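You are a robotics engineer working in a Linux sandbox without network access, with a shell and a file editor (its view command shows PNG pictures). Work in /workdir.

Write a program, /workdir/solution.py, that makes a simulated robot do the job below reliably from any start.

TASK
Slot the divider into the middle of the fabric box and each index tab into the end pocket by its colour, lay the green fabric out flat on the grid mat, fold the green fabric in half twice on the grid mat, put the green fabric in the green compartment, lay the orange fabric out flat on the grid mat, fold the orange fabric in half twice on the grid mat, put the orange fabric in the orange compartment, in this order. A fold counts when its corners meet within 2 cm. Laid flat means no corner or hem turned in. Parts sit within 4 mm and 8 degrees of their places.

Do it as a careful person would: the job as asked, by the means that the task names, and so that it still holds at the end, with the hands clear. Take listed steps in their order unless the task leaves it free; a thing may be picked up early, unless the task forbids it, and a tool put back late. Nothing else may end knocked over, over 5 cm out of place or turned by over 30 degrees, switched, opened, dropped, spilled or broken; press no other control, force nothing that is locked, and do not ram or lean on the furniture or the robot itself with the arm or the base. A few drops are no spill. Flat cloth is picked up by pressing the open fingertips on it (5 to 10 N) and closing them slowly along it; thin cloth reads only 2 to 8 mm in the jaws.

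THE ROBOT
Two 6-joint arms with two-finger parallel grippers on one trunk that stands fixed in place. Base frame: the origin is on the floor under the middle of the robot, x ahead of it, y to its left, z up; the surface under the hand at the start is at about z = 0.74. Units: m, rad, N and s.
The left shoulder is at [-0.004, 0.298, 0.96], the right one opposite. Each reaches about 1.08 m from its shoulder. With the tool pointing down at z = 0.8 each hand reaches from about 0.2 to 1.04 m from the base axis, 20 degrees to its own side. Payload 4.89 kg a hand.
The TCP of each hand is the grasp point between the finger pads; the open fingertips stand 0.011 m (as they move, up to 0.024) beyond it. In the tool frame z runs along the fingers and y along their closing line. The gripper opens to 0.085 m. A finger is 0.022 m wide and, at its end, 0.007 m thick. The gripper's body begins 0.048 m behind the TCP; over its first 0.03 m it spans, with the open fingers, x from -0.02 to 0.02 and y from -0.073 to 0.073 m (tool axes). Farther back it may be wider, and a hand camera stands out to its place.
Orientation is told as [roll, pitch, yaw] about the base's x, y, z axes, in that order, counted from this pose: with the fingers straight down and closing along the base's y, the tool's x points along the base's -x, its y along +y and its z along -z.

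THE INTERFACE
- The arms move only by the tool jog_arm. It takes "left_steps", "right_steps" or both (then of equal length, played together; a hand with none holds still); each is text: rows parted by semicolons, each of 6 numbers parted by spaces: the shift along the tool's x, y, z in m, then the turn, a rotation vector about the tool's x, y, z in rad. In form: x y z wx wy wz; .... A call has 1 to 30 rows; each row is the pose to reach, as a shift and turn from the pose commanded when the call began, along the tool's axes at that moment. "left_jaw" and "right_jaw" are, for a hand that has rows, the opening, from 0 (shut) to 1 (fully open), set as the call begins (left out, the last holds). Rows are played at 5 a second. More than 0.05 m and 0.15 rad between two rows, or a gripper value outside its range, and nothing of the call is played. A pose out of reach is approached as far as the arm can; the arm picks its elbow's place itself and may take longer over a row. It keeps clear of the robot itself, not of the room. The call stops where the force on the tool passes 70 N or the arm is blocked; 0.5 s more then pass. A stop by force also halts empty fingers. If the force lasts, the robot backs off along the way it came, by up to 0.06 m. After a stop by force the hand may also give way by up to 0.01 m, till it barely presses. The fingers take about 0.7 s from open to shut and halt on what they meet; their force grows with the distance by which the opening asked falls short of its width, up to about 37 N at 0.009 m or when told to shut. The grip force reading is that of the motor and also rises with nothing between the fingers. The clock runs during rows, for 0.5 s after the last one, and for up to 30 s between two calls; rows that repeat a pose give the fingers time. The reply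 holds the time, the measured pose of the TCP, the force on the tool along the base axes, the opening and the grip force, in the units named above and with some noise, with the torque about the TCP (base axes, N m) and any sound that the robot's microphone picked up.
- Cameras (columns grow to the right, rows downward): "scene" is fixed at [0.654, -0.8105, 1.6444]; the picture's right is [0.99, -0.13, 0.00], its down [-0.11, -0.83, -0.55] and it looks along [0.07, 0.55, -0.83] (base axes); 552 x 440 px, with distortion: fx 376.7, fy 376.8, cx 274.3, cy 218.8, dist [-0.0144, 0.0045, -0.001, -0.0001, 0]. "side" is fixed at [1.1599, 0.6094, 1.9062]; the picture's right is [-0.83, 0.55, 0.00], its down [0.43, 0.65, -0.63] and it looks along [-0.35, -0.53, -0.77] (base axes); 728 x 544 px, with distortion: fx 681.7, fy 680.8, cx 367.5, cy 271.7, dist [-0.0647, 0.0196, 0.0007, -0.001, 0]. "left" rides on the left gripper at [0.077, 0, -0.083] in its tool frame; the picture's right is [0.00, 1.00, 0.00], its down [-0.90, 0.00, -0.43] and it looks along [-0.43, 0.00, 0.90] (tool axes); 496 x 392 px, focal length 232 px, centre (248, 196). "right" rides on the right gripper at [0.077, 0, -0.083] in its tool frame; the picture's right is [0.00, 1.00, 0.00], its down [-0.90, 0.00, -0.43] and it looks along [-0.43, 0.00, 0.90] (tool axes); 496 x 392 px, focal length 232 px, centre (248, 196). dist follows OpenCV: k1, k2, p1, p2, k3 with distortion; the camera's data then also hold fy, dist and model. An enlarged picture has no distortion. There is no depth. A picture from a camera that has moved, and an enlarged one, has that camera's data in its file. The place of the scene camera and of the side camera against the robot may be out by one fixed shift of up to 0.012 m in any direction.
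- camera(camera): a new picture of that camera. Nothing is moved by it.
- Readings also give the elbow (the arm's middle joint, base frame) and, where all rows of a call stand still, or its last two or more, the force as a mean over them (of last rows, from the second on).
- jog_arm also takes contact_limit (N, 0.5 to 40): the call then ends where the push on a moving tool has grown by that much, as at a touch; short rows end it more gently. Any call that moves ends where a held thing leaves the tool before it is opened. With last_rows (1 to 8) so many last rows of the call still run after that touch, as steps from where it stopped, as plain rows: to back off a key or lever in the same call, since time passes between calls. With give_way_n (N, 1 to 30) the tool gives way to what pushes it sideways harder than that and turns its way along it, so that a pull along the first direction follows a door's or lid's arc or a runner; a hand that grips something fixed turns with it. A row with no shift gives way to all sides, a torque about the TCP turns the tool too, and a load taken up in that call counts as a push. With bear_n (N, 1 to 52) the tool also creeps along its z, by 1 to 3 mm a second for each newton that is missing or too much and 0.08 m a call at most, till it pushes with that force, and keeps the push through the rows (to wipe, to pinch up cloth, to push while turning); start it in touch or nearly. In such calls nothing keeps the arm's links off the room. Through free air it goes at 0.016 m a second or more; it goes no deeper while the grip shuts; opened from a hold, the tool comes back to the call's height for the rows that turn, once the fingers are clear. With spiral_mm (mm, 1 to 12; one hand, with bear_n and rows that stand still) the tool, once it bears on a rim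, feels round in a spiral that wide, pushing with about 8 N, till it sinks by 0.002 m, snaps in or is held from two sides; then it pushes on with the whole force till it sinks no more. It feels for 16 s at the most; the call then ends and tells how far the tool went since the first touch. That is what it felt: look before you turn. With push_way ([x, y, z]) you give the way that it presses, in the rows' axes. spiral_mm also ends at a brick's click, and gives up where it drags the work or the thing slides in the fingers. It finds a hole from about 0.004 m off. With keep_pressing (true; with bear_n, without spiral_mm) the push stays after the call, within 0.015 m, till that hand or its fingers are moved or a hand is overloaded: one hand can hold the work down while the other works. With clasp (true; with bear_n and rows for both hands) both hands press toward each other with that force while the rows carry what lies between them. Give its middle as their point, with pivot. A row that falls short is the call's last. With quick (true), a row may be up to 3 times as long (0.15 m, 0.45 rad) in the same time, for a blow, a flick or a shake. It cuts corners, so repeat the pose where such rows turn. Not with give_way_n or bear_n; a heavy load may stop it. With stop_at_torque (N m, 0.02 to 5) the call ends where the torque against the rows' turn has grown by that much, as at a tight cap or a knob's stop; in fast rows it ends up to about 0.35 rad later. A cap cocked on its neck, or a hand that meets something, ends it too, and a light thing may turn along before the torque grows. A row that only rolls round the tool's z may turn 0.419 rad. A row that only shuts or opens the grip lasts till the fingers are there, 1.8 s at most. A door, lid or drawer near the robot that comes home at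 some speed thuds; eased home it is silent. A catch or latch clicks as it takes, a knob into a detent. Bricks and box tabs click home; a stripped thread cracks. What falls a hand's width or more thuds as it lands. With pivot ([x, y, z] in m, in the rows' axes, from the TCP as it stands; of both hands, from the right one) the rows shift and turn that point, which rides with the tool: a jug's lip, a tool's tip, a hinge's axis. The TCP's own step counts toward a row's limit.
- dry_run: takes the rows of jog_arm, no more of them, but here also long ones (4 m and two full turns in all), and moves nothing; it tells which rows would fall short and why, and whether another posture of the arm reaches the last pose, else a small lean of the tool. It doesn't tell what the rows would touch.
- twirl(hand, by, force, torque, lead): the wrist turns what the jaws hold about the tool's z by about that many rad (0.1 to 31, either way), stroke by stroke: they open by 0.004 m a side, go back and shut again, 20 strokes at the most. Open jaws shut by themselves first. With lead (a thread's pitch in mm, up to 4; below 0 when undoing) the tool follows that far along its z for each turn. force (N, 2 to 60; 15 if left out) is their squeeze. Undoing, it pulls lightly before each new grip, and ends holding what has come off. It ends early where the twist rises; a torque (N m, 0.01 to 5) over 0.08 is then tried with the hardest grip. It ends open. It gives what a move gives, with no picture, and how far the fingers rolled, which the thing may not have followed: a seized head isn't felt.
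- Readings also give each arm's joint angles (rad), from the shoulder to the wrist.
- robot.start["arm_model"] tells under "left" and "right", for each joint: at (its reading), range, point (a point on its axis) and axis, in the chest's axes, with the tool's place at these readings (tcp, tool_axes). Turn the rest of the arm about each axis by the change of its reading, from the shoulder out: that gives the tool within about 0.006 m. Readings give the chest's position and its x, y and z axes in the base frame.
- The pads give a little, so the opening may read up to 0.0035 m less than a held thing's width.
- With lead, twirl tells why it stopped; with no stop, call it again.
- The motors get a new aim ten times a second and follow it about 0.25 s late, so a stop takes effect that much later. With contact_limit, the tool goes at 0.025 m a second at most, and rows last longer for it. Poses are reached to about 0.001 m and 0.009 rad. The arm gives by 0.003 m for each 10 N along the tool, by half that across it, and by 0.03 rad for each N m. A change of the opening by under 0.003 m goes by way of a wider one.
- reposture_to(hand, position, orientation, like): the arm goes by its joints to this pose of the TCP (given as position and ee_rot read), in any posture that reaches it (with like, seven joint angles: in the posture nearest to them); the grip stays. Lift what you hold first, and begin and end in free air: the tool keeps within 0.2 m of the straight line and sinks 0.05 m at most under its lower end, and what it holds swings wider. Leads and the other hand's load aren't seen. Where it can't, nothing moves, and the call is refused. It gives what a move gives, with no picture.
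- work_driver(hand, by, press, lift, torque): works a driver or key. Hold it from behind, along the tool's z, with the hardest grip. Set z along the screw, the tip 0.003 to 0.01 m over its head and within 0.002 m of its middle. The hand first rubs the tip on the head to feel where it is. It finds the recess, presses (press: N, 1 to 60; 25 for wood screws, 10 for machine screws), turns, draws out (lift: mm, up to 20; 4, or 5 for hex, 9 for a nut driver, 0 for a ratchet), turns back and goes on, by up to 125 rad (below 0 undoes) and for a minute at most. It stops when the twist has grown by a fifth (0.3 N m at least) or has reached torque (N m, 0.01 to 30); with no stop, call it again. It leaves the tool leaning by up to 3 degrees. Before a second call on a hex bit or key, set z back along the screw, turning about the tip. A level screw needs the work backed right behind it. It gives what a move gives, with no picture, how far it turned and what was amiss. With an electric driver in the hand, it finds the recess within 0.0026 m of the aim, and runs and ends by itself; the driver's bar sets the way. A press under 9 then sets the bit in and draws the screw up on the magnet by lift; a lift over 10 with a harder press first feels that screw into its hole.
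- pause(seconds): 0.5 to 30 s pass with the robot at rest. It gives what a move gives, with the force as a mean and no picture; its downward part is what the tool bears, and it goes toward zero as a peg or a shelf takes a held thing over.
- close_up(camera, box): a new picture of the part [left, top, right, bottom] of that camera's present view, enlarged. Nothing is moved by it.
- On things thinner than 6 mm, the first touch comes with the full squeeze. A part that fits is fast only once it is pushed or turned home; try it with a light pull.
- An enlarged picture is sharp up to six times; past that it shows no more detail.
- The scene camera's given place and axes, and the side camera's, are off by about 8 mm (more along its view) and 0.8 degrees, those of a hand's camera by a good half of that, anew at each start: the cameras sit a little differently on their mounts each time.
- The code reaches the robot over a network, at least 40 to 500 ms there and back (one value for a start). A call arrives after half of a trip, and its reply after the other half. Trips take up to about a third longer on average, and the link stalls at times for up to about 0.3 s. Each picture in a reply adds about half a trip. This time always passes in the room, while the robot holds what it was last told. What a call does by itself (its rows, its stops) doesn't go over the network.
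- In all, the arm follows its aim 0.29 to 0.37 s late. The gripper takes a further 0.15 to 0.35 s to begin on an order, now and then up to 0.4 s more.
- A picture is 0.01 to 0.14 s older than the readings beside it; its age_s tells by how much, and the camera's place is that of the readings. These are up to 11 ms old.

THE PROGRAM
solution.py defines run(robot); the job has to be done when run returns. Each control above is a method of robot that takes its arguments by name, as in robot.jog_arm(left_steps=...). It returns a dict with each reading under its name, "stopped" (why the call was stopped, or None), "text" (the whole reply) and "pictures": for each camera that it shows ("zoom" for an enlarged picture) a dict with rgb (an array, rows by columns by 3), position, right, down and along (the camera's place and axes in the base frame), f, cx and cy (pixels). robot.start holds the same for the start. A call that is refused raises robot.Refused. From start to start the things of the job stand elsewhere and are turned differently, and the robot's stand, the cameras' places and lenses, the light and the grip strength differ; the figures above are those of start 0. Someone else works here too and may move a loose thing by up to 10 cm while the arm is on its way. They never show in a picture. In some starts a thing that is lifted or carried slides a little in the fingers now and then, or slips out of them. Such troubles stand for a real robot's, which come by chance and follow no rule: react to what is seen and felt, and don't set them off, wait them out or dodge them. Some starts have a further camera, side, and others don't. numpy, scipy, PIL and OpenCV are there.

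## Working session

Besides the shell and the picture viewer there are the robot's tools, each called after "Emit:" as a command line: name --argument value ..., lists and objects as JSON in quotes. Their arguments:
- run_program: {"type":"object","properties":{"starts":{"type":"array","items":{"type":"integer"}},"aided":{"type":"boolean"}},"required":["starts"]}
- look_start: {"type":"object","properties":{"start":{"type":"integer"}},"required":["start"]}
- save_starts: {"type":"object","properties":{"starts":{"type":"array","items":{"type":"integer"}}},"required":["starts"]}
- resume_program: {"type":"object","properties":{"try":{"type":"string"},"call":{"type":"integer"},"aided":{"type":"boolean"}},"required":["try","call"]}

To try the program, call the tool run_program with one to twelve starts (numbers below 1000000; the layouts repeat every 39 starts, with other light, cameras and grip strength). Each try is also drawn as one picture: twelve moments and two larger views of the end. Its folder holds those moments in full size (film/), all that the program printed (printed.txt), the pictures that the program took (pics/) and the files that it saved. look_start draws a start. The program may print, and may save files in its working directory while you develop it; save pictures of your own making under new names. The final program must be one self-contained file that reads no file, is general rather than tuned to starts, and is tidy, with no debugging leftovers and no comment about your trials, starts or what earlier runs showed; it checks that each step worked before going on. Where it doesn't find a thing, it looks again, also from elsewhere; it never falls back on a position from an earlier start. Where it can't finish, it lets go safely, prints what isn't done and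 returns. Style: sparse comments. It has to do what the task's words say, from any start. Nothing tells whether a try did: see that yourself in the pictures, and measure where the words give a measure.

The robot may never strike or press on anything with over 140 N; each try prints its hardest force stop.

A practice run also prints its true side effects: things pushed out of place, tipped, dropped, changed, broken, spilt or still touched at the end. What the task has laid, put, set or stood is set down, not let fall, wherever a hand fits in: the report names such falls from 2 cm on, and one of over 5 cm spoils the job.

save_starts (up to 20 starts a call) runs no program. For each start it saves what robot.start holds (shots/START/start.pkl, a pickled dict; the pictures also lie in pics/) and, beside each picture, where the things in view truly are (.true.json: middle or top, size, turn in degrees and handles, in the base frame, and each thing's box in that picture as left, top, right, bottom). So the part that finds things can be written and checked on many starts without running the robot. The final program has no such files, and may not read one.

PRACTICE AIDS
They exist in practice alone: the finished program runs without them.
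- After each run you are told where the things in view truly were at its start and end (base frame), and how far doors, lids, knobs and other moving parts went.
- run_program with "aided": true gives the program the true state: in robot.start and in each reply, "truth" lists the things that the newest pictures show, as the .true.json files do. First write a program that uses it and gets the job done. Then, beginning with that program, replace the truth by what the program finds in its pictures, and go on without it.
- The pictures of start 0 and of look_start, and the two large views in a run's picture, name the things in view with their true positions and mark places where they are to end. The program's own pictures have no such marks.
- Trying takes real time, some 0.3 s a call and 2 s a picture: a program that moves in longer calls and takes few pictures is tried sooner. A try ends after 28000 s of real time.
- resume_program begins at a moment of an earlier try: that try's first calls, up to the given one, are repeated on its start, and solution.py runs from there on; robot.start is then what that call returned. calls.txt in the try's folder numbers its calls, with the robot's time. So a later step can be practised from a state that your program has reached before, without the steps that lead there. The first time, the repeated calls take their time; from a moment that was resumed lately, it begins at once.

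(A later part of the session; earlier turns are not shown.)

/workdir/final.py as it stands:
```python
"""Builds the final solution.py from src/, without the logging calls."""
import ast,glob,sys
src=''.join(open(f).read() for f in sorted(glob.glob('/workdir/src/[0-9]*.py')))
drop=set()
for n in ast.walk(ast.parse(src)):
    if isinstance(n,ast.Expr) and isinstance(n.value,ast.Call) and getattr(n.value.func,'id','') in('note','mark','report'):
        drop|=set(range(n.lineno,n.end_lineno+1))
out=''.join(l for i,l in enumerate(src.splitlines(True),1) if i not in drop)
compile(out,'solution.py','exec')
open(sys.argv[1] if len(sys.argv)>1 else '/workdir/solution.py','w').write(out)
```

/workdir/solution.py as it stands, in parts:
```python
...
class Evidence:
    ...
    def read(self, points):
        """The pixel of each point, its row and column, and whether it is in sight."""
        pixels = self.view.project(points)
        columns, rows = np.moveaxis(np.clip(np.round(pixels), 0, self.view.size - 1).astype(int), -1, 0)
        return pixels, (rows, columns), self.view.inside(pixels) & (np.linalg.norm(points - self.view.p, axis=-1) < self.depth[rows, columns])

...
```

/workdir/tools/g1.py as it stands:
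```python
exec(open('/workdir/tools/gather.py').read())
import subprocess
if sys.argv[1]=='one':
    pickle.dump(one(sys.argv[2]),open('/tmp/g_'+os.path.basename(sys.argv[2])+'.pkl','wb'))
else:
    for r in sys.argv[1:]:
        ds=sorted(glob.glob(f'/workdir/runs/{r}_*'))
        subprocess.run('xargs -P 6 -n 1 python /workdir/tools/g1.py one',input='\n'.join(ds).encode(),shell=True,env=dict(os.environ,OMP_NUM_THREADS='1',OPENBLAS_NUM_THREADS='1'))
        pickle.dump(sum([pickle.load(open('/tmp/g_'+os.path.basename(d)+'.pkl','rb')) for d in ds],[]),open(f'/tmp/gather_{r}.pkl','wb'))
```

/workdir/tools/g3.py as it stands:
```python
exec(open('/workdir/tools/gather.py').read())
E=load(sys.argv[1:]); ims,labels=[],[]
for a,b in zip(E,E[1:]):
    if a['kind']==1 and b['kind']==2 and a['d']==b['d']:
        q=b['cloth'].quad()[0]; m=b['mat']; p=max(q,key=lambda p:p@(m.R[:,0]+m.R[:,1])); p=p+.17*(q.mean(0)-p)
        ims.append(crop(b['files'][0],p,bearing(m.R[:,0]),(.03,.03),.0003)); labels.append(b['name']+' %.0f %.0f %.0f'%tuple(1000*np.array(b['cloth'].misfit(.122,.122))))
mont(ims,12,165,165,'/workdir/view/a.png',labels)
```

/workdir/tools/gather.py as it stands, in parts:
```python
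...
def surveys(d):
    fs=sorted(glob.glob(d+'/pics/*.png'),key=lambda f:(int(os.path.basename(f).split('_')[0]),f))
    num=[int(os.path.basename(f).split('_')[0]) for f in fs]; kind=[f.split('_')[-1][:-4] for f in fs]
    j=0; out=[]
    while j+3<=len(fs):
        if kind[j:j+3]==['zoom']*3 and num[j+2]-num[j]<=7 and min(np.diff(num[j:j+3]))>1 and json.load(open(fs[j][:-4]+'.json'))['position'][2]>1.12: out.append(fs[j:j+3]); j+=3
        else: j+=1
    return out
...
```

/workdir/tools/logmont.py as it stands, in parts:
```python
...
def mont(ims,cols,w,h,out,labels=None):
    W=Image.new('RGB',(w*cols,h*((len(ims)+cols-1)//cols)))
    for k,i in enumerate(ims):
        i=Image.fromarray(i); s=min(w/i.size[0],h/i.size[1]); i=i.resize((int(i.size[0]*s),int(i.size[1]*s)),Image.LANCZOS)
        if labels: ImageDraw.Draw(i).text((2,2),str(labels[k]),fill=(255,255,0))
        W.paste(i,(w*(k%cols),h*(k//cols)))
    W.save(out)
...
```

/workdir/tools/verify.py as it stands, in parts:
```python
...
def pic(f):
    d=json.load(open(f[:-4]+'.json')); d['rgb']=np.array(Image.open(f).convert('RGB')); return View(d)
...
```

```bash
cd /workdir; grep -n '\bHOLDS\b\|\bHold\b' src/*.py | cut -c1-170; sed -i 's/\bHOLDS\b/FLAPS/g; s/\bHold\b/Flap/g' src/40_fabric.py; python final.py; cat > /tmp/dups.py <<'E'
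import ast,sys,collections
t=ast.parse(open('/workdir/solution.py').read())
def names(body):
    out=[]
    for n in body:
        if isinstance(n,(ast.FunctionDef,ast.ClassDef)): out.append(n.name)
        elif isinstance(n,ast.Assign): out+=[x.id for g in n.targets for x in ast.walk(g) if isinstance(x,ast.Name)]
    return [k for k,c in collections.Counter(out).items() if c>1]
print('dups',names(t.body),[(n.name,names(n.body)) for n in t.body if isinstance(n,ast.ClassDef) and names(n.body)])
E
python /tmp/dups.py; python /tmp/unused.py solution.py; diff /tmp/final_v1.py solution.py | cut -c1-170
```

```text
src/38_fitter.py:9:Hold = collections.namedtuple('Hold', 'frame width flat')
src/38_fitter.py:15:    return Hold(Frame(tip - finger_reach(width) * R[:, 2], R), width, flat)
src/38_fitter.py:49:HOLDS = {name: holds(name) for name in PARTS}
src/38_fitter.py:452:        for yaw, tilt, k, second in itertools.product((0.0, 0.3, -0.3), (0.8, 0.6, 1.0), (1, -1), HOLDS[name][:2]):
src/38_fitter.py:492:                       for way in HOLDS[name] if not way.flat for start in alike(name, cell.parts[name])[:2]) for name in self.racked):
src/38_fitter.py:494:                    for start, way in self.ways_to_take('right', name, HOLDS[name], 0.0):
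src/38_fitter.py:504:        for start, way in self.ways_to_take('right', name, HOLDS[name]):
src/40_fabric.py:18:Hold = collections.namedtuple('Hold', 'hand side lane slack height yaw')
src/40_fabric.py:19:HOLDS = [[Hold('left', 1, 0.099, 0.003, 0.009, 0.0), Hold('right', -1, -0.099, 0.0035, 0.01, 0.0)],
src/40_fabric.py:20:         [Hold('right', -1, 0.0, 0.005, 0.012, -0.02)]]
src/40_fabric.py:517:        for hand, side, lane, slack, height, yaw in HOLDS[self.folds]:
dups [] []
2543 lines; longest 165
942c942
< Rectangle = collections.namedtuple('Rectangle', 'length width short long ragged')
---
> Rectangle = collections.namedtuple('Rectangle', 'length width short long ragged stagger breadth')
1194,1195c1194,1212
<     def fits(self, shape):
<         return self.seen.all() and np.less(self.misfit(*shape[:2]), shape[2:]).all()
---
>     def staggers(self):
>         """How far apart the tips of the layers are seen at each corner."""
>         corners, found = self.quad()[0], []
>         for k, corner in enumerate(corners):
>             first, second = (unit(corner - corners[i]) for i in (k - 1, k - 3))
>             rim = self.edge[np.argsort(np.linalg.norm(self.edge - corner, axis=1))[:90]]
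>             found.append(norm(rim[(rim @ (first + 0.33 * second)).argmax()] - rim[(rim @ (second + 0.33 * first)).argmax()]))
>         return found
> 
>     def breadth(self):
>         """The greatest extent across the length; a strip widens where its hems do not meet."""
>         corners = self.quad()[0]
>         along = unit(max((corners[k + 1] - corners[k] + corners[k - 2] - corners[k - 1] for k in (0, 1)), key=norm))
>         u, v, _ = Frame.flat(self.middle, bearing(along)).local(self.edge).T
>         return max(np.ptp(v[np.abs(u - station) < 0.006]) for station in u[::5])
> 
>     def fits(self, shape, leeway=0.0):
>         measures = np.r_[self.misfit(*shape[:2]), max(self.staggers()), self.breadth()]
>         return self.seen.all() and (measures - leeway < shape[2:]).all()
1889c1906,1911
< FOLDED = [Rectangle(SIDE, SIDE, 0.04, 0.018, 0.022), Rectangle(SIDE, 0.118, 0.024, 0.009, 0.016), Rectangle(0.122, 0.122, 0.018, 0.013, 0.015)]
---
> FOLDED = [Rectangle(SIDE, SIDE, 0.04, 0.018, 0.022, 0.08, 0.28),
>           Rectangle(SIDE, 0.118, 0.024, 0.01, 0.016, 0.02, 0.128),
>           Rectangle(0.122, 0.122, 0.018, 0.012, 0.015, 0.021, 0.133)]
> Flap = collections.namedtuple('Flap', 'hand side lane slack height yaw')
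> FLAPS = [[Flap('left', 1, 0.099, 0.003, 0.009, 0.0), Flap('right', -1, -0.099, 0.0035, 0.01, 0.0)],
>          [Flap('right', -1, 0.0, 0.005, 0.012, -0.02)]]
1926,1927c1948,1949
<     def arc(self, goal):
<         """The poses in which the edge is turned over onto a goal."""
---
>     def arc(self, goal, height):
>         """The poses in which the edge is turned over, to end at a height over a goal."""
1929c1951
<         shares, heights = (1 - np.cos(angles)) / 2, np.maximum(0.4 * norm(goal.p - lip.p) * np.sin(angles), 0.012)
---
>         shares, heights = (1 - np.cos(angles)) / 2, np.maximum(0.4 * norm(goal.p - lip.p) * np.sin(angles), height)
1992c2014,2015
<         self.folds, self.extent, self.failures = None, None, 0
---
>         self.folds, self.extent = None, None
>         self.failures, self.misses, self.refolds = 0, 0, 0
2334c2357
<         goal = self.on_mat(-self.cell.brink - JUT, np.clip(self.mat.local(self.cell.box.p)[1] - BOX.high[1] - 0.15, -0.02, 0.045))
---
>         goal = self.on_mat(-self.cell.brink - JUT, np.clip(self.mat.local(self.cell.box.p)[1] - BOX.high[1] - 0.155, -0.02, 0.04))
2347,2348c2370,2371
<         """A hand's clamp at a place of the jutting edge; after a failure it takes less and comes in steeper."""
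<         retry = self.failures % 3
---
>         """A hand's clamp at a place of the jutting edge; after a miss it takes less and comes in steeper."""
>         retry = self.misses % 3
2363a2387
>             self.misses += 1
2365c2389
<         self.held = clamps
---
>         self.held, self.misses = clamps, 0
2370c2394,2397
<         for hand, side, lane, slack in [('right', -1, 0.0, 0.0)] if self.folds else [('left', 1, 0.09, 0.005), ('right', -1, -0.09, 0.005)]:
---
>         depths, lanes, _ = near.local(cloth.edge).T
>         hems, inset = lanes[depths < 0.035], 0.032 if self.misses else 0.021
>         for hand, side, lane, slack, height, yaw in FLAPS[self.folds]:
>             lane = np.clip(lane, hems.min() + inset, hems.max() - inset)
2372c2399
<             arcs[hand] = clamps[hand].arc(far.nudged([-near.local(clamps[hand].lip.p)[0] - slack, lane, 0, 0, 0, 0]))
---
>             arcs[hand] = clamps[hand].arc(far.nudged([-near.local(clamps[hand].lip.p)[0] - slack, lane, 0, 0, 0, yaw]), height)
2391c2418
<                     for s, z in ((-0.14, 0.12), (-0.11, 0.12), (-0.055, 0.105), (0.003, 0.058), (0.029, 0.024), (0.04, 0.01))]
---
>                     for s, z in ((-0.14, 0.12), (-0.11, 0.12), (-0.055, 0.1), (-0.02, 0.05), (0.0, 0.022), (0.015, 0.013), (0.04, 0.01))]
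2443a2471,2476
>     def is_spoilt(self, cloth):
>         """Whether the folding has to begin anew; a failed step may have turned a sheet's corner in."""
>         if self.folds is None:
>             return False
>         return self.folds == 0 and self.failures > 0 or not cloth.fits(FOLDED[self.folds], 0.001 * min(self.refolds, 2))
> 
2446c2479
<         spoilt = self.folds is not None and not cloth.fits(FOLDED[self.folds])
---
>         spoilt = self.is_spoilt(cloth)
2449c2482
<             self.folds = None
---
>             self.folds, self.refolds = None, self.refolds + 1
```

Emit:
run_program --starts '[236,237,238,239,240,241,242,243,244,245,246,247]'

```text
start 236: the program ran to its end; ended at 1718 s after 1144 calls; force stops 0; side effects: none; picture: runs/036_start236/film.png
truly, at the start (base frame, m): divider middle [1.008, -0.23, 0.779], turned -125.0 degrees; green index tab middle [0.943, -0.246, 0.774], turned -125.0 degrees; orange index tab middle [1.001, -0.164, 0.774], turned -125.0 degrees; green fabric middle [0.62, -0.487, 0.755]; grid mat top [0.725, -0.226, 0.74], turned -99.0 degrees; green compartment top [0.719, 0.069, 0.746], turned -99.0 degrees; orange fabric middle [0.807, -0.548, 0.756]; orange compartment top [0.891, 0.042, 0.746], turned -99.0 degrees; fabric box middle [0.805, 0.055, 0.765], turned -99.0 degrees; doll bodice middle [0.655, 0.319, 0.758], turned -119.0 degrees; doll hat middle [0.743, 0.3, 0.748], turned -99.0 degrees; hat bobble middle [0.576, 0.332, 0.749], turned -99.0 degrees; striped doll stocking middle [0.677, 0.397, 0.758], turned -99.0 degrees; doll flounce middle [0.761, 0.383, 0.747], turned -99.0 degrees; doll shoe middle [0.596, 0.419, 0.747], turned -129.0 degrees
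truly, at the end (base frame, m): divider middle [0.805, 0.055, 0.779], turned -99.0 degrees; green index tab middle [0.63, 0.082, 0.79], turned -99.0 degrees; orange index tab middle [0.98, 0.028, 0.79], turned -100.0 degrees; green fabric middle [0.715, 0.072, 0.75]; grid mat top [0.725, -0.226, 0.74], turned -99.0 degrees; green compartment top [0.719, 0.069, 0.746], turned -99.0 degrees; orange fabric middle [0.648, -0.173, 0.744]; orange compartment top [0.891, 0.042, 0.746], turned -99.0 degrees; hat bobble middle [0.576, 0.332, 0.749], turned -99.0 degrees; doll bodice middle [0.655, 0.319, 0.758], turned -119.0 degrees; fabric box middle [0.805, 0.055, 0.765], turned -99.0 degrees; doll hat middle [0.743, 0.3, 0.748], turned -99.0 degrees; doll shoe middle [0.596, 0.419, 0.747], turned -129.0 degrees; striped doll stocking middle [0.677, 0.397, 0.758], turned -99.0 degrees
range fabric lies flat on the mat.
Setback: the orange fabric is out of shape.
The orange fabric lies flat on the mat.
Setback: the orange fabric is out of shape.
The orange fabric lies flat on the mat.
Setback: the orange fabric is out of shape.
The orange fabric lies flat on the mat.
Setback: the orange fabric is out of shape.
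The orange fabric lies flat on the mat.
Setback: the orange fabric is out of shape.
The orange fabric lies flat on the mat.
Setback: the orange fabric is out of shape.
The orange fabric lies flat on the mat.
Setback: the orange fabric is out of shape.
The orange fabric lies flat on the mat.
Setback: the orange fabric is out of shape.
The orange fabric lies flat on the mat.
Setback: the orange fabric is out of shape.
The orange fabric lies flat on the mat.
Setback: the orange fabric is out of shape.
The orange fabric lies flat on the mat.
Setback: the orange fabric is out of shape.
The orange fabric lies flat on the mat.
Setback: the orange fabric is out of shape.
The orange fabric lies flat on the mat.
Setback: the orange fabric is out of shape.
The orange fabric lies flat on the mat.
Setback: the orange fabric is out of shape.
The orange fabric lies flat on the mat.
Setback: the orange fabric is out of shape.
The orange fabric lies flat on the mat.
Setback: the orange fabric is out of shape.
The orange fabric lies flat on the mat.
Setback: the orange fabric is out of shape.
The orange fabric lies flat on the mat.
Setback: the orange fabric is out of shape.
The orange fabric lies flat on the mat.
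Setback: the orange fabric is out of shape.
The orange fabric lies flat on the mat.
Setback: the orange fabric is out of shape.
The orange fabric lies flat on the mat.
Setback: the orange fabric is out of shape.
The orange fabric lies flat on the mat.
Setback: the orange fabric is out of shape.
The orange fabric lies flat on the mat.
Setback: the orange fabric is out of shape.
The orange fabric lies flat on the mat.
Setback: the orange fabric is out of shape.
The orange fabric lies flat on the mat.
Setback: the orange fabric is out of shape.
The orange fabric lies flat on the mat.
Setback: the orange fabric is out of shape.
The orange fabric lies flat on the mat.
Setback: the orange fabric is out of shape.
The orange fabric lies flat on the mat.
Setback: the orange fabric is out of shape.
The orange fabric lies flat on the mat.
Stopped: the orange fabric does not come to lie as it should. Not done: spread, fold and stow the orange fabric.

start 237: the program ran to its end; ended at 2107 s after 1210 calls; force stops 0; side effects: none; picture: runs/036_start237/film.png
truly, at the start (base frame, m): divider middle [1.013, -0.217, 0.779], turned -123.0 degrees; green index tab middle [0.949, -0.235, 0.774], turned -123.0 degrees; orange index tab middle [1.003, -0.151, 0.774], turned -123.0 degrees; green fabric middle [0.621, -0.487, 0.755]; grid mat top [0.725, -0.226, 0.74], turned -99.0 degrees; green compartment top [0.719, 0.069, 0.746], turned -99.0 degrees; orange fabric middle [0.807, -0.548, 0.756]; orange compartment top [0.891, 0.042, 0.746], turned -99.0 degrees; fabric box middle [0.805, 0.055, 0.765], turned -99.0 degrees; doll bodice middle [0.655, 0.319, 0.758], turned -119.0 degrees; doll hat middle [0.743, 0.3, 0.748], turned -99.0 degrees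; hat bobble middle [0.576, 0.332, 0.749], turned -99.0 degrees
truly, at the end (base frame, m): divider middle [0.805, 0.056, 0.779], turned -99.0 degrees; green index tab middle [0.63, 0.084, 0.79], turned -99.0 degrees; orange index tab middle [0.979, 0.028, 0.79], turned -100.0 degrees; green fabric middle [0.714, 0.073, 0.75]; grid mat top [0.725, -0.226, 0.74], turned -99.0 degrees; green compartment top [0.719, 0.069, 0.746], turned -99.0 degrees; orange fabric middle [0.89, 0.04, 0.75]; orange compartment top [0.891, 0.042, 0.746], turned -99.0 degrees; hat bobble middle [0.576, 0.332, 0.749], turned -99.0 degrees; doll bodice middle [0.655, 0.319, 0.758], turned -119.0 degrees; fabric box middle [0.805, 0.056, 0.765], turned -99.0 degrees; doll hat middle [0.743, 0.3, 0.748], turned -99.0 degrees; doll shoe middle [0.596, 0.419, 0.747], turned -129.0 degrees; striped doll stocking middle [0.677, 0.397, 0.758], turned -99.0 degrees
Done: slot in the divider.
Done: slot in the green index tab.
Done: slot in the orange index tab.
The green fabric lies flat on the mat.
Done: spread, fold and stow the green fabric.
Setback: the orange fabric is not in the fingers.
Setback: the pinch missed the orange fabric.
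The orange fabric lies flat on the mat.
Setback: the fingers missed the edge of the orange fabric.
Setback: the orange fabric is out of shape.
The orange fabric lies flat on the mat.
Setback: the fingers missed the edge of the orange fabric.
Setback: the orange fabric is out of shape.
The orange fabric lies flat on the mat.
Setback: the fingers missed the edge of the orange fabric.
Setback: the orange fabric is out of shape.
The orange fabric lies flat on the mat.
Setback: the fingers missed the edge of the orange fabric.
Setback: an arm fell short.
Setback: the orange fabric is out of shape.
Setback: the orange fabric is out of reach.
The orange fabric lies flat on the mat.
Done: spread, fold and stow the orange fabric.
All done.

start 238: the program ran to its end; ended at 3479 s after 1715 calls; force stops 0; side effects: none; picture: runs/036_start238/film.png
truly, at the start (base frame, m): divider middle [0.938, -0.302, 0.779], turned -98.0 degrees; green index tab middle [0.887, -0.345, 0.774], turned -98.0 degrees; orange index tab middle [0.901, -0.246, 0.774], turned -98.0 degrees; green fabric middle [0.621, -0.487, 0.755]; grid mat top [0.725, -0.226, 0.74], turned -99.0 degrees; green compartment top [0.719, 0.069, 0.746], turned -99.0 degrees; orange fabric middle [0.807, -0.548, 0.756]; orange compartment top [0.891, 0.042, 0.746], turned -99.0 degrees; fabric box middle [0.805, 0.055, 0.765], turned -99.0 degrees; doll bodice middle [0.655, 0.319, 0.758], turned -119.0 degrees; hat bobble middle [0.576, 0.332, 0.749], turned -99.0 degrees
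truly, at the end (base frame, m): divider middle [0.805, 0.055, 0.779], turned -99.0 degrees; green index tab middle [0.631, 0.084, 0.79], turned -99.0 degrees; orange index tab middle [0.979, 0.028, 0.79], turned -99.0 degrees; green fabric middle [0.723, 0.067, 0.749]; grid mat top [0.725, -0.226, 0.74], turned -99.0 degrees; green compartment top [0.72, 0.069, 0.746], turned -99.0 degrees; orange fabric middle [0.721, -0.228, 0.743]; orange compartment top [0.891, 0.042, 0.746], turned -99.0 degrees; hat bobble middle [0.576, 0.332, 0.749], turned -99.0 degrees; doll bodice middle [0.655, 0.319, 0.758], turned -119.0 degrees; doll hat middle [0.743, 0.3, 0.748], turned -99.0 degrees; fabric box middle [0.805, 0.056, 0.765], turned -99.0 degrees; doll shoe middle [0.596, 0.419, 0.747], turned -129.0 degrees; striped doll stocking middle [0.677, 0.397, 0.758], turned -99.0 degrees
Done: slot in the divider.
Done: slot in the green index tab.
Done: slot in the orange index tab.
The green fabric lies flat on the mat.
Done: spread, fold and stow the green fabric.
Setback: the pinch missed the orange fabric.
Stopped: the orange fabric does not come to lie as it should. Not done: spread, fold and stow the orange fabric.

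start 239: the program ran to its end; ended at 1280 s after 684 calls; force stops 0; side effects: none; picture: runs/036_start239/film.png
truly, at the start (base frame, m): divider middle [0.961, -0.268, 0.779], turned -131.0 degrees; green index tab middle [0.895, -0.277, 0.774], turned -131.0 degrees; orange index tab middle [0.961, -0.201, 0.774], turned -131.0 degrees; green fabric middle [0.621, -0.487, 0.755]; grid mat top [0.725, -0.226, 0.74], turned -99.0 degrees; green compartment top [0.719, 0.069, 0.746], turned -99.0 degrees; orange fabric middle [0.807, -0.548, 0.756]; orange compartment top [0.891, 0.042, 0.746], turned -99.0 degrees; fabric box middle [0.805, 0.055, 0.765], turned -99.0 degrees; doll bodice middle [0.655, 0.319, 0.758], turned -119.0 degrees; hat bobble middle [0.576, 0.332, 0.749], turned -99.0 degrees; doll hat middle [0.743, 0.3, 0.748], turned -99.0 degrees
truly, at the end (base frame, m): divider middle [0.806, 0.055, 0.779], turned -99.0 degrees; green index tab middle [0.632, 0.083, 0.79], turned -99.0 degrees; orange index tab middle [0.981, 0.028, 0.79], turned -100.0 degrees; green fabric middle [0.721, 0.072, 0.749]; grid mat top [0.725, -0.226, 0.74], turned -99.0 degrees; green compartment top [0.721, 0.069, 0.746], turned -99.0 degrees; orange fabric middle [0.888, 0.046, 0.75]; orange compartment top [0.893, 0.042, 0.746], turned -99.0 degrees; hat bobble middle [0.576, 0.332, 0.749], turned -99.0 degrees; doll bodice middle [0.655, 0.319, 0.758], turned -119.0 degrees; doll hat middle [0.743, 0.3, 0.748], turned -99.0 degrees; fabric box middle [0.807, 0.055, 0.765], turned -99.0 degrees; doll shoe middle [0.596, 0.419, 0.747], turned -129.0 degrees; striped doll stocking middle [0.677, 0.397, 0.758], turned -99.0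 degrees
Done: slot in the divider.
Done: slot in the green index tab.
Done: slot in the orange index tab.
The green fabric lies flat on the mat.
Done: spread, fold and stow the green fabric.
Setback: the pinch missed the orange fabric.
The orange fabric lies flat on the mat.
Setback: the orange fabric is out of shape.
The orange fabric lies flat on the mat.
Done: spread, fold and stow the orange fabric.
All done.

start 240: the program ran to its end; ended at 1332 s after 645 calls; force stops 0; side effects: none; picture: runs/036_start240/film.png
truly, at the start (base frame, m): divider middle [0.964, -0.304, 0.779], turned -101.0 degrees; green index tab middle [0.912, -0.344, 0.774], turned -101.0 degrees; orange index tab middle [0.93, -0.246, 0.774], turned -101.0 degrees; green fabric middle [0.621, -0.487, 0.755]; grid mat top [0.725, -0.226, 0.74], turned -99.0 degrees; green compartment top [0.719, 0.069, 0.746], turned -99.0 degrees; orange fabric middle [0.807, -0.548, 0.756]; orange compartment top [0.891, 0.042, 0.746], turned -99.0 degrees; fabric box middle [0.805, 0.055, 0.765], turned -99.0 degrees; doll bodice middle [0.655, 0.319, 0.758], turned -119.0 degrees; hat bobble middle [0.576, 0.332, 0.749], turned -99.0 degrees; doll hat middle [0.743, 0.3, 0.748], turned -99.0 degrees
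truly, at the end (base frame, m): divider middle [0.804, 0.056, 0.779], turned -99.0 degrees; green index tab middle [0.63, 0.082, 0.79], turned -99.0 degrees; orange index tab middle [0.979, 0.029, 0.79], turned -99.0 degrees; green fabric middle [0.716, 0.075, 0.75]; grid mat top [0.725, -0.226, 0.74], turned -99.0 degrees; green compartment top [0.718, 0.069, 0.746], turned -99.0 degrees; orange fabric middle [0.899, 0.044, 0.75]; orange compartment top [0.89, 0.042, 0.746], turned -99.0 degrees; hat bobble middle [0.576, 0.332, 0.749], turned -99.0 degrees; doll bodice middle [0.655, 0.319, 0.758], turned -119.0 degrees; doll hat middle [0.743, 0.3, 0.748], turned -99.0 degrees; fabric box middle [0.804, 0.056, 0.765], turned -99.0 degrees; doll shoe middle [0.596, 0.419, 0.747], turned -129.0 degrees; striped doll stocking middle [0.677, 0.397, 0.758], turned -99.0 degrees
Done: slot in the divider.
Done: slot in the green index tab.
Done: slot in the orange index tab.
Setback: the pinch missed the green fabric.
The green fabric lies flat on the mat.
Done: spread, fold and stow the green fabric.
The orange fabric lies flat on the mat.
Setback: the orange fabric is out of shape.
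The orange fabric lies flat on the mat.
Done: spread, fold and stow the orange fabric.
All done.

start 241: the program ran to its end; ended at 771 s after 411 calls; force stops 0; side effects: none; picture: runs/036_start241/film.png
truly, at the start (base frame, m): divider middle [0.964, -0.301, 0.779], turned -93.0 degrees; green index tab middle [0.917, -0.349, 0.774], turned -93.0 degrees; orange index tab middle [0.922, -0.249, 0.774], turned -93.0 degrees; green fabric middle [0.62, -0.487, 0.755]; grid mat top [0.725, -0.226, 0.74], turned -99.0 degrees; green compartment top [0.719, 0.069, 0.746], turned -99.0 degrees; orange fabric middle [0.807, -0.548, 0.756]; orange compartment top [0.891, 0.042, 0.746], turned -99.0 degrees; fabric box middle [0.805, 0.055, 0.765], turned -99.0 degrees
truly, at the end (base frame, m): divider middle [0.803, 0.058, 0.779], turned -99.0 degrees; green index tab middle [0.629, 0.086, 0.79], turned -99.0 degrees; orange index tab middle [0.978, 0.03, 0.79], turned -100.0 degrees; green fabric middle [0.717, 0.074, 0.749]; grid mat top [0.725, -0.226, 0.74], turned -99.0 degrees; green compartment top [0.718, 0.072, 0.746], turned -99.0 degrees; orange fabric middle [0.887, 0.045, 0.75]; orange compartment top [0.89, 0.044, 0.746], turned -99.0 degrees; hat bobble middle [0.576, 0.332, 0.749], turned -99.0 degrees; doll bodice middle [0.655, 0.319, 0.758], turned -119.0 degrees; fabric box middle [0.804, 0.058, 0.765], turned -99.0 degrees; doll hat middle [0.743, 0.3, 0.748], turned -99.0 degrees; doll shoe middle [0.596, 0.419, 0.747], turned -129.0 degrees; striped doll stocking middle [0.677, 0.397, 0.758], turned -99.0 degrees
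Done: slot in the divider.
Done: slot in the green index tab.
Done: slot in the orange index tab.
The green fabric lies flat on the mat.
Done: spread, fold and stow the green fabric.
The orange fabric lies flat on the mat.
Done: spread, fold and stow the orange fabric.
All done.

start 242: the program ran to its end; ended at 1060 s after 544 calls; force stops 0; side effects: none; picture: runs/036_start242/film.png
truly, at the start (base frame, m): divider middle [0.99, -0.238, 0.779], turned -91.0 degrees; green index tab middle [0.946, -0.287, 0.774], turned -91.0 degrees; orange index tab middle [0.947, -0.187, 0.774], turned -91.0 degrees; green fabric middle [0.621, -0.487, 0.755]; grid mat top [0.725, -0.226, 0.74], turned -99.0 degrees; green compartment top [0.719, 0.069, 0.746], turned -99.0 degrees; orange fabric middle [0.807, -0.548, 0.756]; orange compartment top [0.891, 0.042, 0.746], turned -99.0 degrees; fabric box middle [0.805, 0.055, 0.765], turned -99.0 degrees; doll bodice middle [0.655, 0.319, 0.758], turned -119.0 degrees; hat bobble middle [0.576, 0.332, 0.749], turned -99.0 degrees; doll hat middle [0.743, 0.3, 0.748], turned -99.0 degrees
truly, at the end (base frame, m): divider middle [0.806, 0.056, 0.779], turned -99.0 degrees; green index tab middle [0.631, 0.084, 0.79], turned -99.0 degrees; orange index tab middle [0.98, 0.028, 0.79], turned -99.0 degrees; green fabric middle [0.716, 0.076, 0.75]; grid mat top [0.725, -0.226, 0.74], turned -99.0 degrees; green compartment top [0.72, 0.069, 0.746], turned -99.0 degrees; orange fabric middle [0.887, 0.044, 0.749]; orange compartment top [0.891, 0.042, 0.746], turned -99.0 degrees; hat bobble middle [0.576, 0.332, 0.749], turned -99.0 degrees; doll bodice middle [0.655, 0.319, 0.758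], turned -119.0 degrees; doll hat middle [0.743, 0.3, 0.748], turned -99.0 degrees; fabric box middle [0.805, 0.055, 0.765], turned -99.0 degrees; doll shoe middle [0.596, 0.419, 0.747], turned -129.0 degrees; striped doll stocking middle [0.677, 0.397, 0.758], turned -99.0 degrees
Done: slot in the divider.
Done: slot in the green index tab.
Done: slot in the orange index tab.
The green fabric lies flat on the mat.
Done: spread, fold and stow the green fabric.
Setback: the pinch missed the orange fabric.
The orange fabric lies flat on the mat.
Done: spread, fold and stow the orange fabric.
All done.

start 243: the program ran to its end; ended at 2477 s after 1328 calls; force stops 0; side effects: none; picture: runs/036_start243/film.png
truly, at the start (base frame, m): divider middle [0.961, -0.227, 0.779], turned -111.0 degrees; green index tab middle [0.902, -0.258, 0.774], turned -111.0 degrees; orange index tab middle [0.938, -0.165, 0.774], turned -111.0 degrees; green fabric middle [0.621, -0.487, 0.755]; grid mat top [0.725, -0.226, 0.74], turned -99.0 degrees; green compartment top [0.719, 0.069, 0.746], turned -99.0 degrees; orange fabric middle [0.807, -0.548, 0.756]; orange compartment top [0.891, 0.042, 0.746], turned -99.0 degrees; fabric box middle [0.805, 0.055, 0.765], turned -99.0 degrees; doll bodice middle [0.655, 0.319, 0.758], turned -119.0 degrees; hat bobble middle [0.576, 0.332, 0.749], turned -99.0 degrees; yellow doll t-shirt middle [0.694, -0.855, 0.761]
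truly, at the end (base frame, m): divider middle [0.803, 0.062, 0.779], turned -100.0 degrees; green index tab middle [0.629, 0.092, 0.79], turned -100.0 degrees; orange index tab middle [0.978, 0.033, 0.79], turned -101.0 degrees; green fabric middle [0.712, 0.082, 0.75]; grid mat top [0.725, -0.226, 0.74], turned -99.0 degrees; green compartment top [0.717, 0.077, 0.746], turned -100.0 degrees; orange fabric middle [0.89, 0.054, 0.751]; orange compartment top [0.889, 0.047, 0.746], turned -100.0 degrees; hat bobble middle [0.576, 0.332, 0.749], turned -99.0 degrees; doll bodice middle [0.655, 0.319, 0.758], turned -119.0 degrees; fabric box middle [0.803, 0.062, 0.765], turned -100.0 degrees; doll hat middle [0.743, 0.3, 0.748], turned -99.0 degrees; doll shoe middle [0.596, 0.419, 0.747], turned -129.0 degrees; striped doll stocking middle [0.677, 0.397, 0.758], turned -99.0 degrees
Done: slot in the divider.
Done: slot in the green index tab.
Done: slot in the orange index tab.
The green fabric lies flat on the mat.
Setback: the green fabric is out of shape.
The green fabric lies flat on the mat.
Done: spread, fold and stow the green fabric.
Setback: the pinch missed the orange fabric.
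The orange fabric lies flat on the mat.
Setback: the fingers missed the edge of the orange fabric.
Setback: the orange fabric is out of shape.
Setback: the pinch missed the orange fabric.
The orange fabric lies flat on the mat.
Done: spread, fold and stow the orange fabric.
All done.

start 244: the program ran to its end; ended at 904 s after 422 calls; force stops 0; side effects: none; picture: runs/036_start244/film.png
truly, at the start (base frame, m): divider middle [0.974, -0.216, 0.779], turned -102.0 degrees; green index tab middle [0.921, -0.256, 0.774], turned -102.0 degrees; orange index tab middle [0.941, -0.158, 0.774], turned -102.0 degrees; green fabric middle [0.62, -0.487, 0.755]; grid mat top [0.725, -0.226, 0.74], turned -99.0 degrees; green compartment top [0.719, 0.069, 0.746], turned -99.0 degrees; orange fabric middle [0.807, -0.548, 0.756]; orange compartment top [0.891, 0.042, 0.746], turned -99.0 degrees; fabric box middle [0.805, 0.055, 0.765], turned -99.0 degrees; doll bodice middle [0.655, 0.319, 0.758], turned -119.0 degrees; hat bobble middle [0.576, 0.332, 0.749], turned -99.0 degrees; doll hat middle [0.743, 0.3, 0.748], turned -99.0 degrees
truly, at the end (base frame, m): divider middle [0.806, 0.056, 0.779], turned -99.0 degrees; green index tab middle [0.632, 0.084, 0.79], turned -100.0 degrees; orange index tab middle [0.981, 0.027, 0.79], turned -99.0 degrees; green fabric middle [0.716, 0.079, 0.75]; grid mat top [0.725, -0.226, 0.74], turned -99.0 degrees; green compartment top [0.72, 0.07, 0.746], turned -99.0 degrees; orange fabric middle [0.899, 0.049, 0.75]; orange compartment top [0.892, 0.042, 0.746], turned -99.0 degrees; hat bobble middle [0.576, 0.332, 0.749], turned -99.0 degrees; doll bodice middle [0.655, 0.319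, 0.758], turned -119.0 degrees; doll hat middle [0.743, 0.3, 0.748], turned -99.0 degrees; fabric box middle [0.806, 0.056, 0.765], turned -99.0 degrees; doll shoe middle [0.596, 0.419, 0.747], turned -129.0 degrees; striped doll stocking middle [0.677, 0.397, 0.758], turned -99.0 degrees
Done: slot in the divider.
Done: slot in the green index tab.
Done: slot in the orange index tab.
The green fabric lies flat on the mat.
Done: spread, fold and stow the green fabric.
Setback: the pinch missed the orange fabric.
The orange fabric lies flat on the mat.
Done: spread, fold and stow the orange fabric.
All done.

start 245: the program ran to its end; ended at 860 s after 458 calls; force stops 0; side effects: none; picture: runs/036_start245/film.png
truly, at the start (base frame, m): divider middle [0.984, -0.234, 0.779], turned -124.0 degrees; green index tab middle [0.92, -0.252, 0.774], turned -124.0 degrees; orange index tab middle [0.976, -0.168, 0.774], turned -124.0 degrees; green fabric middle [0.62, -0.487, 0.755]; grid mat top [0.725, -0.226, 0.74], turned -99.0 degrees; green compartment top [0.719, 0.069, 0.746], turned -99.0 degrees; orange fabric middle [0.807, -0.548, 0.756]; orange compartment top [0.891, 0.042, 0.746], turned -99.0 degrees; fabric box middle [0.805, 0.055, 0.765], turned -99.0 degrees; doll bodice middle [0.655, 0.319, 0.758], turned -119.0 degrees; hat bobble middle [0.576, 0.332, 0.749], turned -99.0 degrees
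truly, at the end (base frame, m): divider middle [0.806, 0.05, 0.779], turned -99.0 degrees; green index tab middle [0.632, 0.076, 0.79], turned -99.0 degrees; orange index tab middle [0.98, 0.019, 0.79], turned -99.0 degrees; green fabric middle [0.711, 0.065, 0.75]; grid mat top [0.725, -0.226, 0.74], turned -99.0 degrees; green compartment top [0.72, 0.063, 0.746], turned -99.0 degrees; orange fabric middle [0.893, 0.04, 0.751]; orange compartment top [0.892, 0.035, 0.746], turned -99.0 degrees; hat bobble middle [0.576, 0.332, 0.749], turned -99.0 degrees; doll bodice middle [0.655, 0.319, 0.758], turned -119.0 degrees; doll hat middle [0.743, 0.3, 0.748], turned -99.0 degrees; fabric box middle [0.806, 0.049, 0.765], turned -99.0 degrees; doll shoe middle [0.596, 0.419, 0.747], turned -129.0 degrees; striped doll stocking middle [0.677, 0.397, 0.758], turned -99.0 degrees
Done: slot in the divider.
Done: slot in the green index tab.
Done: slot in the orange index tab.
The green fabric lies flat on the mat.
Done: spread, fold and stow the green fabric.
Setback: the pinch missed the orange fabric.
Setback: the orange fabric is not in the fingers.
The orange fabric lies flat on the mat.
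Done: spread, fold and stow the orange fabric.
All done.

start 246: the program ran to its end; ended at 1495 s after 780 calls; force stops 0; side effects: none; picture: runs/036_start246/film.png
truly, at the start (base frame, m): divider middle [0.947, -0.257, 0.779], turned -97.0 degrees; green index tab middle [0.898, -0.302, 0.774], turned -97.0 degrees; orange index tab middle [0.909, -0.202, 0.774], turned -97.0 degrees; green fabric middle [0.62, -0.487, 0.755]; grid mat top [0.725, -0.226, 0.74], turned -99.0 degrees; green compartment top [0.719, 0.069, 0.746], turned -99.0 degrees; orange fabric middle [0.807, -0.548, 0.756]; orange compartment top [0.891, 0.042, 0.746], turned -99.0 degrees; fabric box middle [0.805, 0.055, 0.765], turned -99.0 degrees; doll bodice middle [0.655, 0.319, 0.758], turned -119.0 degrees; hat bobble middle [0.576, 0.332, 0.749], turned -99.0 degrees
truly, at the end (base frame, m): divider middle [0.804, 0.056, 0.779], turned -99.0 degrees; green index tab middle [0.63, 0.084, 0.79], turned -99.0 degrees; orange index tab middle [0.979, 0.028, 0.79], turned -100.0 degrees; green fabric middle [0.717, 0.066, 0.75]; grid mat top [0.725, -0.226, 0.74], turned -99.0 degrees; green compartment top [0.719, 0.07, 0.746], turned -99.0 degrees; orange fabric middle [0.894, 0.049, 0.751]; orange compartment top [0.89, 0.042, 0.746], turned -99.0 degrees; hat bobble middle [0.576, 0.332, 0.749], turned -99.0 degrees; doll bodice middle [0.655, 0.319, 0.758], turned -119.0 degrees; doll hat middle [0.743, 0.3, 0.748], turned -99.0 degrees; fabric box middle [0.804, 0.056, 0.765], turned -99.0 degrees; doll shoe middle [0.596, 0.419, 0.747], turned -129.0 degrees; striped doll stocking middle [0.677, 0.397, 0.758], turned -99.0 degrees
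Done: slot in the divider.
Done: slot in the green index tab.
Done: slot in the orange index tab.
The green fabric lies flat on the mat.
Done: spread, fold and stow the green fabric.
The orange fabric lies flat on the mat.
Setback: the orange fabric is out of shape.
The orange fabric lies flat on the mat.
Done: spread, fold and stow the orange fabric.
All done.

start 247: the program ran to its end; ended at 863 s after 430 calls; force stops 0; side effects: none; picture: runs/036_start247/film.png
truly, at the start (base frame, m): divider middle [0.995, -0.193, 0.779], turned -85.0 degrees; green index tab middle [0.955, -0.247, 0.774], turned -85.0 degrees; orange index tab middle [0.947, -0.148, 0.774], turned -85.0 degrees; green fabric middle [0.62, -0.487, 0.755]; grid mat top [0.725, -0.226, 0.74], turned -99.0 degrees; green compartment top [0.719, 0.069, 0.746], turned -99.0 degrees; orange fabric middle [0.807, -0.548, 0.756]; orange compartment top [0.891, 0.042, 0.746], turned -99.0 degrees; fabric box middle [0.805, 0.055, 0.765], turned -99.0 degrees
truly, at the end (base frame, m): divider middle [0.805, 0.054, 0.779], turned -99.0 degrees; green index tab middle [0.631, 0.083, 0.79], turned -99.0 degrees; orange index tab middle [0.98, 0.028, 0.79], turned -99.0 degrees; green fabric middle [0.718, 0.072, 0.749]; grid mat top [0.725, -0.226, 0.74], turned -99.0 degrees; green compartment top [0.719, 0.069, 0.746], turned -99.0 degrees; orange fabric middle [0.893, 0.049, 0.75]; orange compartment top [0.891, 0.042, 0.746], turned -99.0 degrees; hat bobble middle [0.576, 0.332, 0.749], turned -99.0 degrees; doll bodice middle [0.655, 0.319, 0.758], turned -119.0 degrees; doll hat middle [0.743, 0.3, 0.748], turned -99.0 degrees; fabric box middle [0.805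, 0.055, 0.765], turned -99.0 degrees; doll shoe middle [0.596, 0.419, 0.747], turned -129.0 degrees; striped doll stocking middle [0.677, 0.397, 0.758], turned -99.0 degrees
Done: slot in the divider.
Done: slot in the green index tab.
Done: slot in the orange index tab.
The green fabric lies flat on the mat.
Done: spread, fold and stow the green fabric.
The orange fabric lies flat on the mat.
Done: spread, fold and stow the orange fabric.
All done.
```

```bash
cd /workdir; cp solution.py /tmp/final_v2.py; cp -r src /tmp/src_v2; (python tools/g1.py 036 >/tmp/g1.log 2>&1 &) ; head -14 runs/036_start236/printed.txt; cat > tools/h4.py <<'E'
exec(open('/workdir/tools/gather.py').read())
ims=[];lab=[]
for s,ks in ((236,(-1,-2)),(238,(-1,-2,-3,-4,-5,-6,-7,-8,-9,-10,-11,-12,-13,-14,-15,-16))):
    d='/workdir/runs/036_start%d'%s; S=surveys(d)
    for k in ks: ims.append(pic(S[k][0]).rgb); lab.append('%d %d'%(s,k))
mont(ims,6,320,253,'/workdir/view/a.png',lab)
E
timeout 40 python tools/h4.py
```

```text
Done: slot in the divider.
Done: slot in the green index tab.
Done: slot in the orange index tab.
The green fabric lies flat on the mat.
Done: spread, fold and stow the green fabric.
The orange fabric lies flat on the mat.
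Setback: the orange fabric is out of shape.
The orange fabric lies flat on the mat.
Setback: the orange fabric is out of shape.
The orange fabric lies flat on the mat.
Setback: the orange fabric is out of shape.
The orange fabric lies flat on the mat.
Setback: the orange fabric is out of shape.
The orange fabric lies flat on the mat.
```

View /workdir/view/a.png

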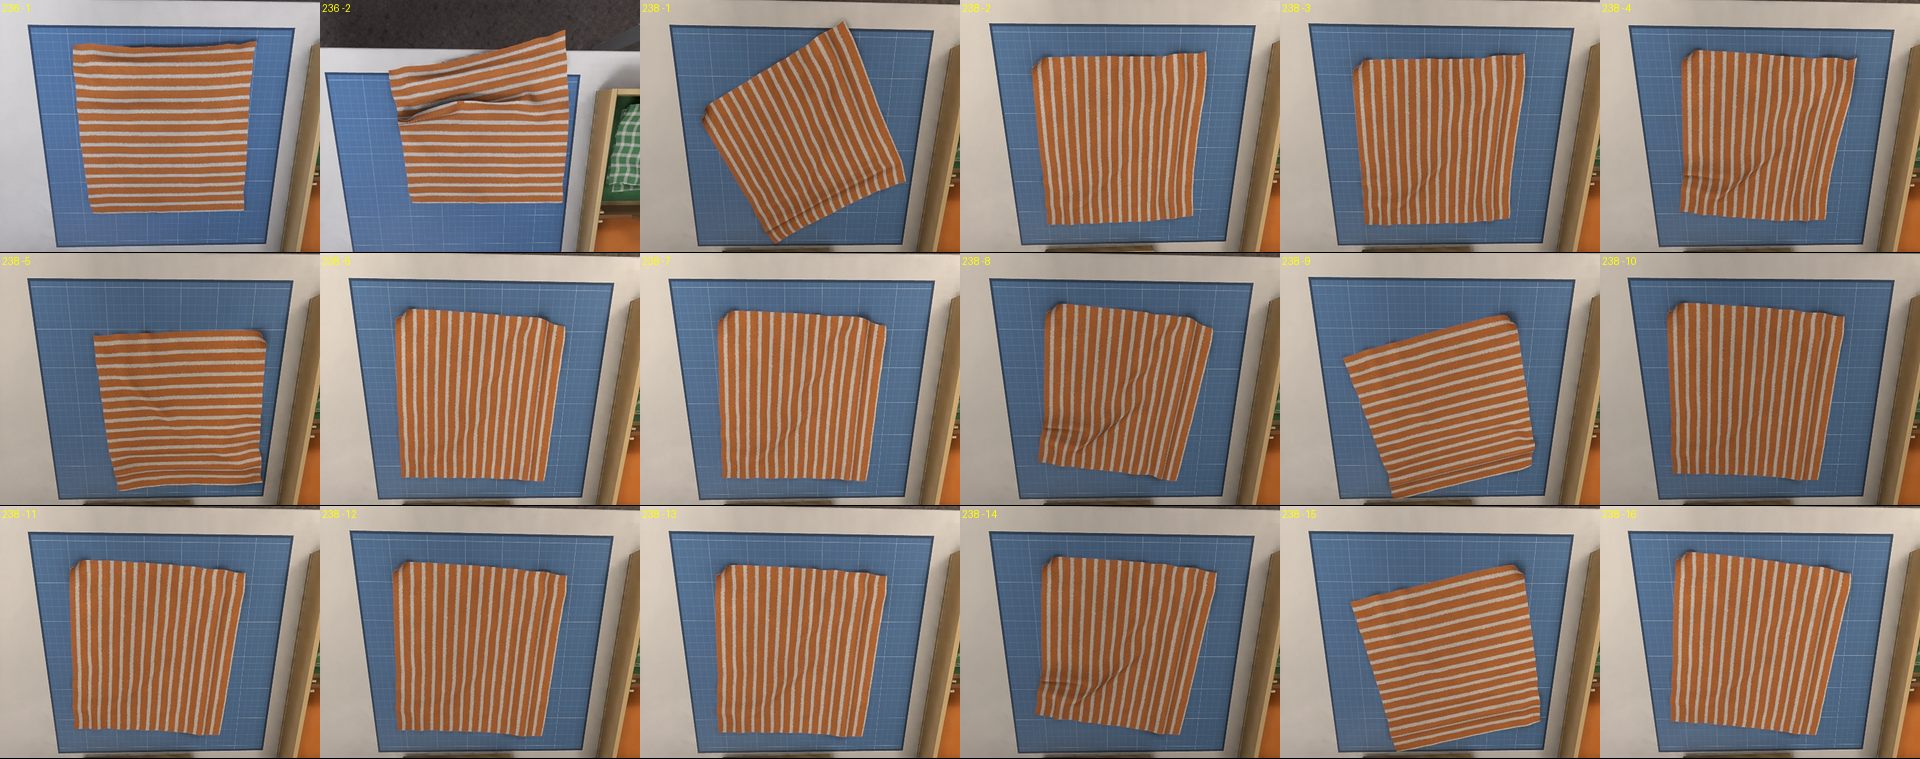

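```bash
cd /workdir; timeout 80 python tools/verify.py 036 stow 237 239 240 241 242 243 244 245 246 247 | tail -3; cp view/a.png view/b.png; for i in $(seq 40); do [ -f /tmp/gather_036.pkl ] && break; sleep 1; done; timeout 40 python tools/g3.py 036
```

```text
/workdir/runs/036_start245 [(9, '281_zoom.png'), (13, '510_zoom.png')]
/workdir/runs/036_start246 [(12, '334_zoom.png'), (27, '842_zoom.png')]
/workdir/runs/036_start247 [(9, '298_zoom.png')]
```

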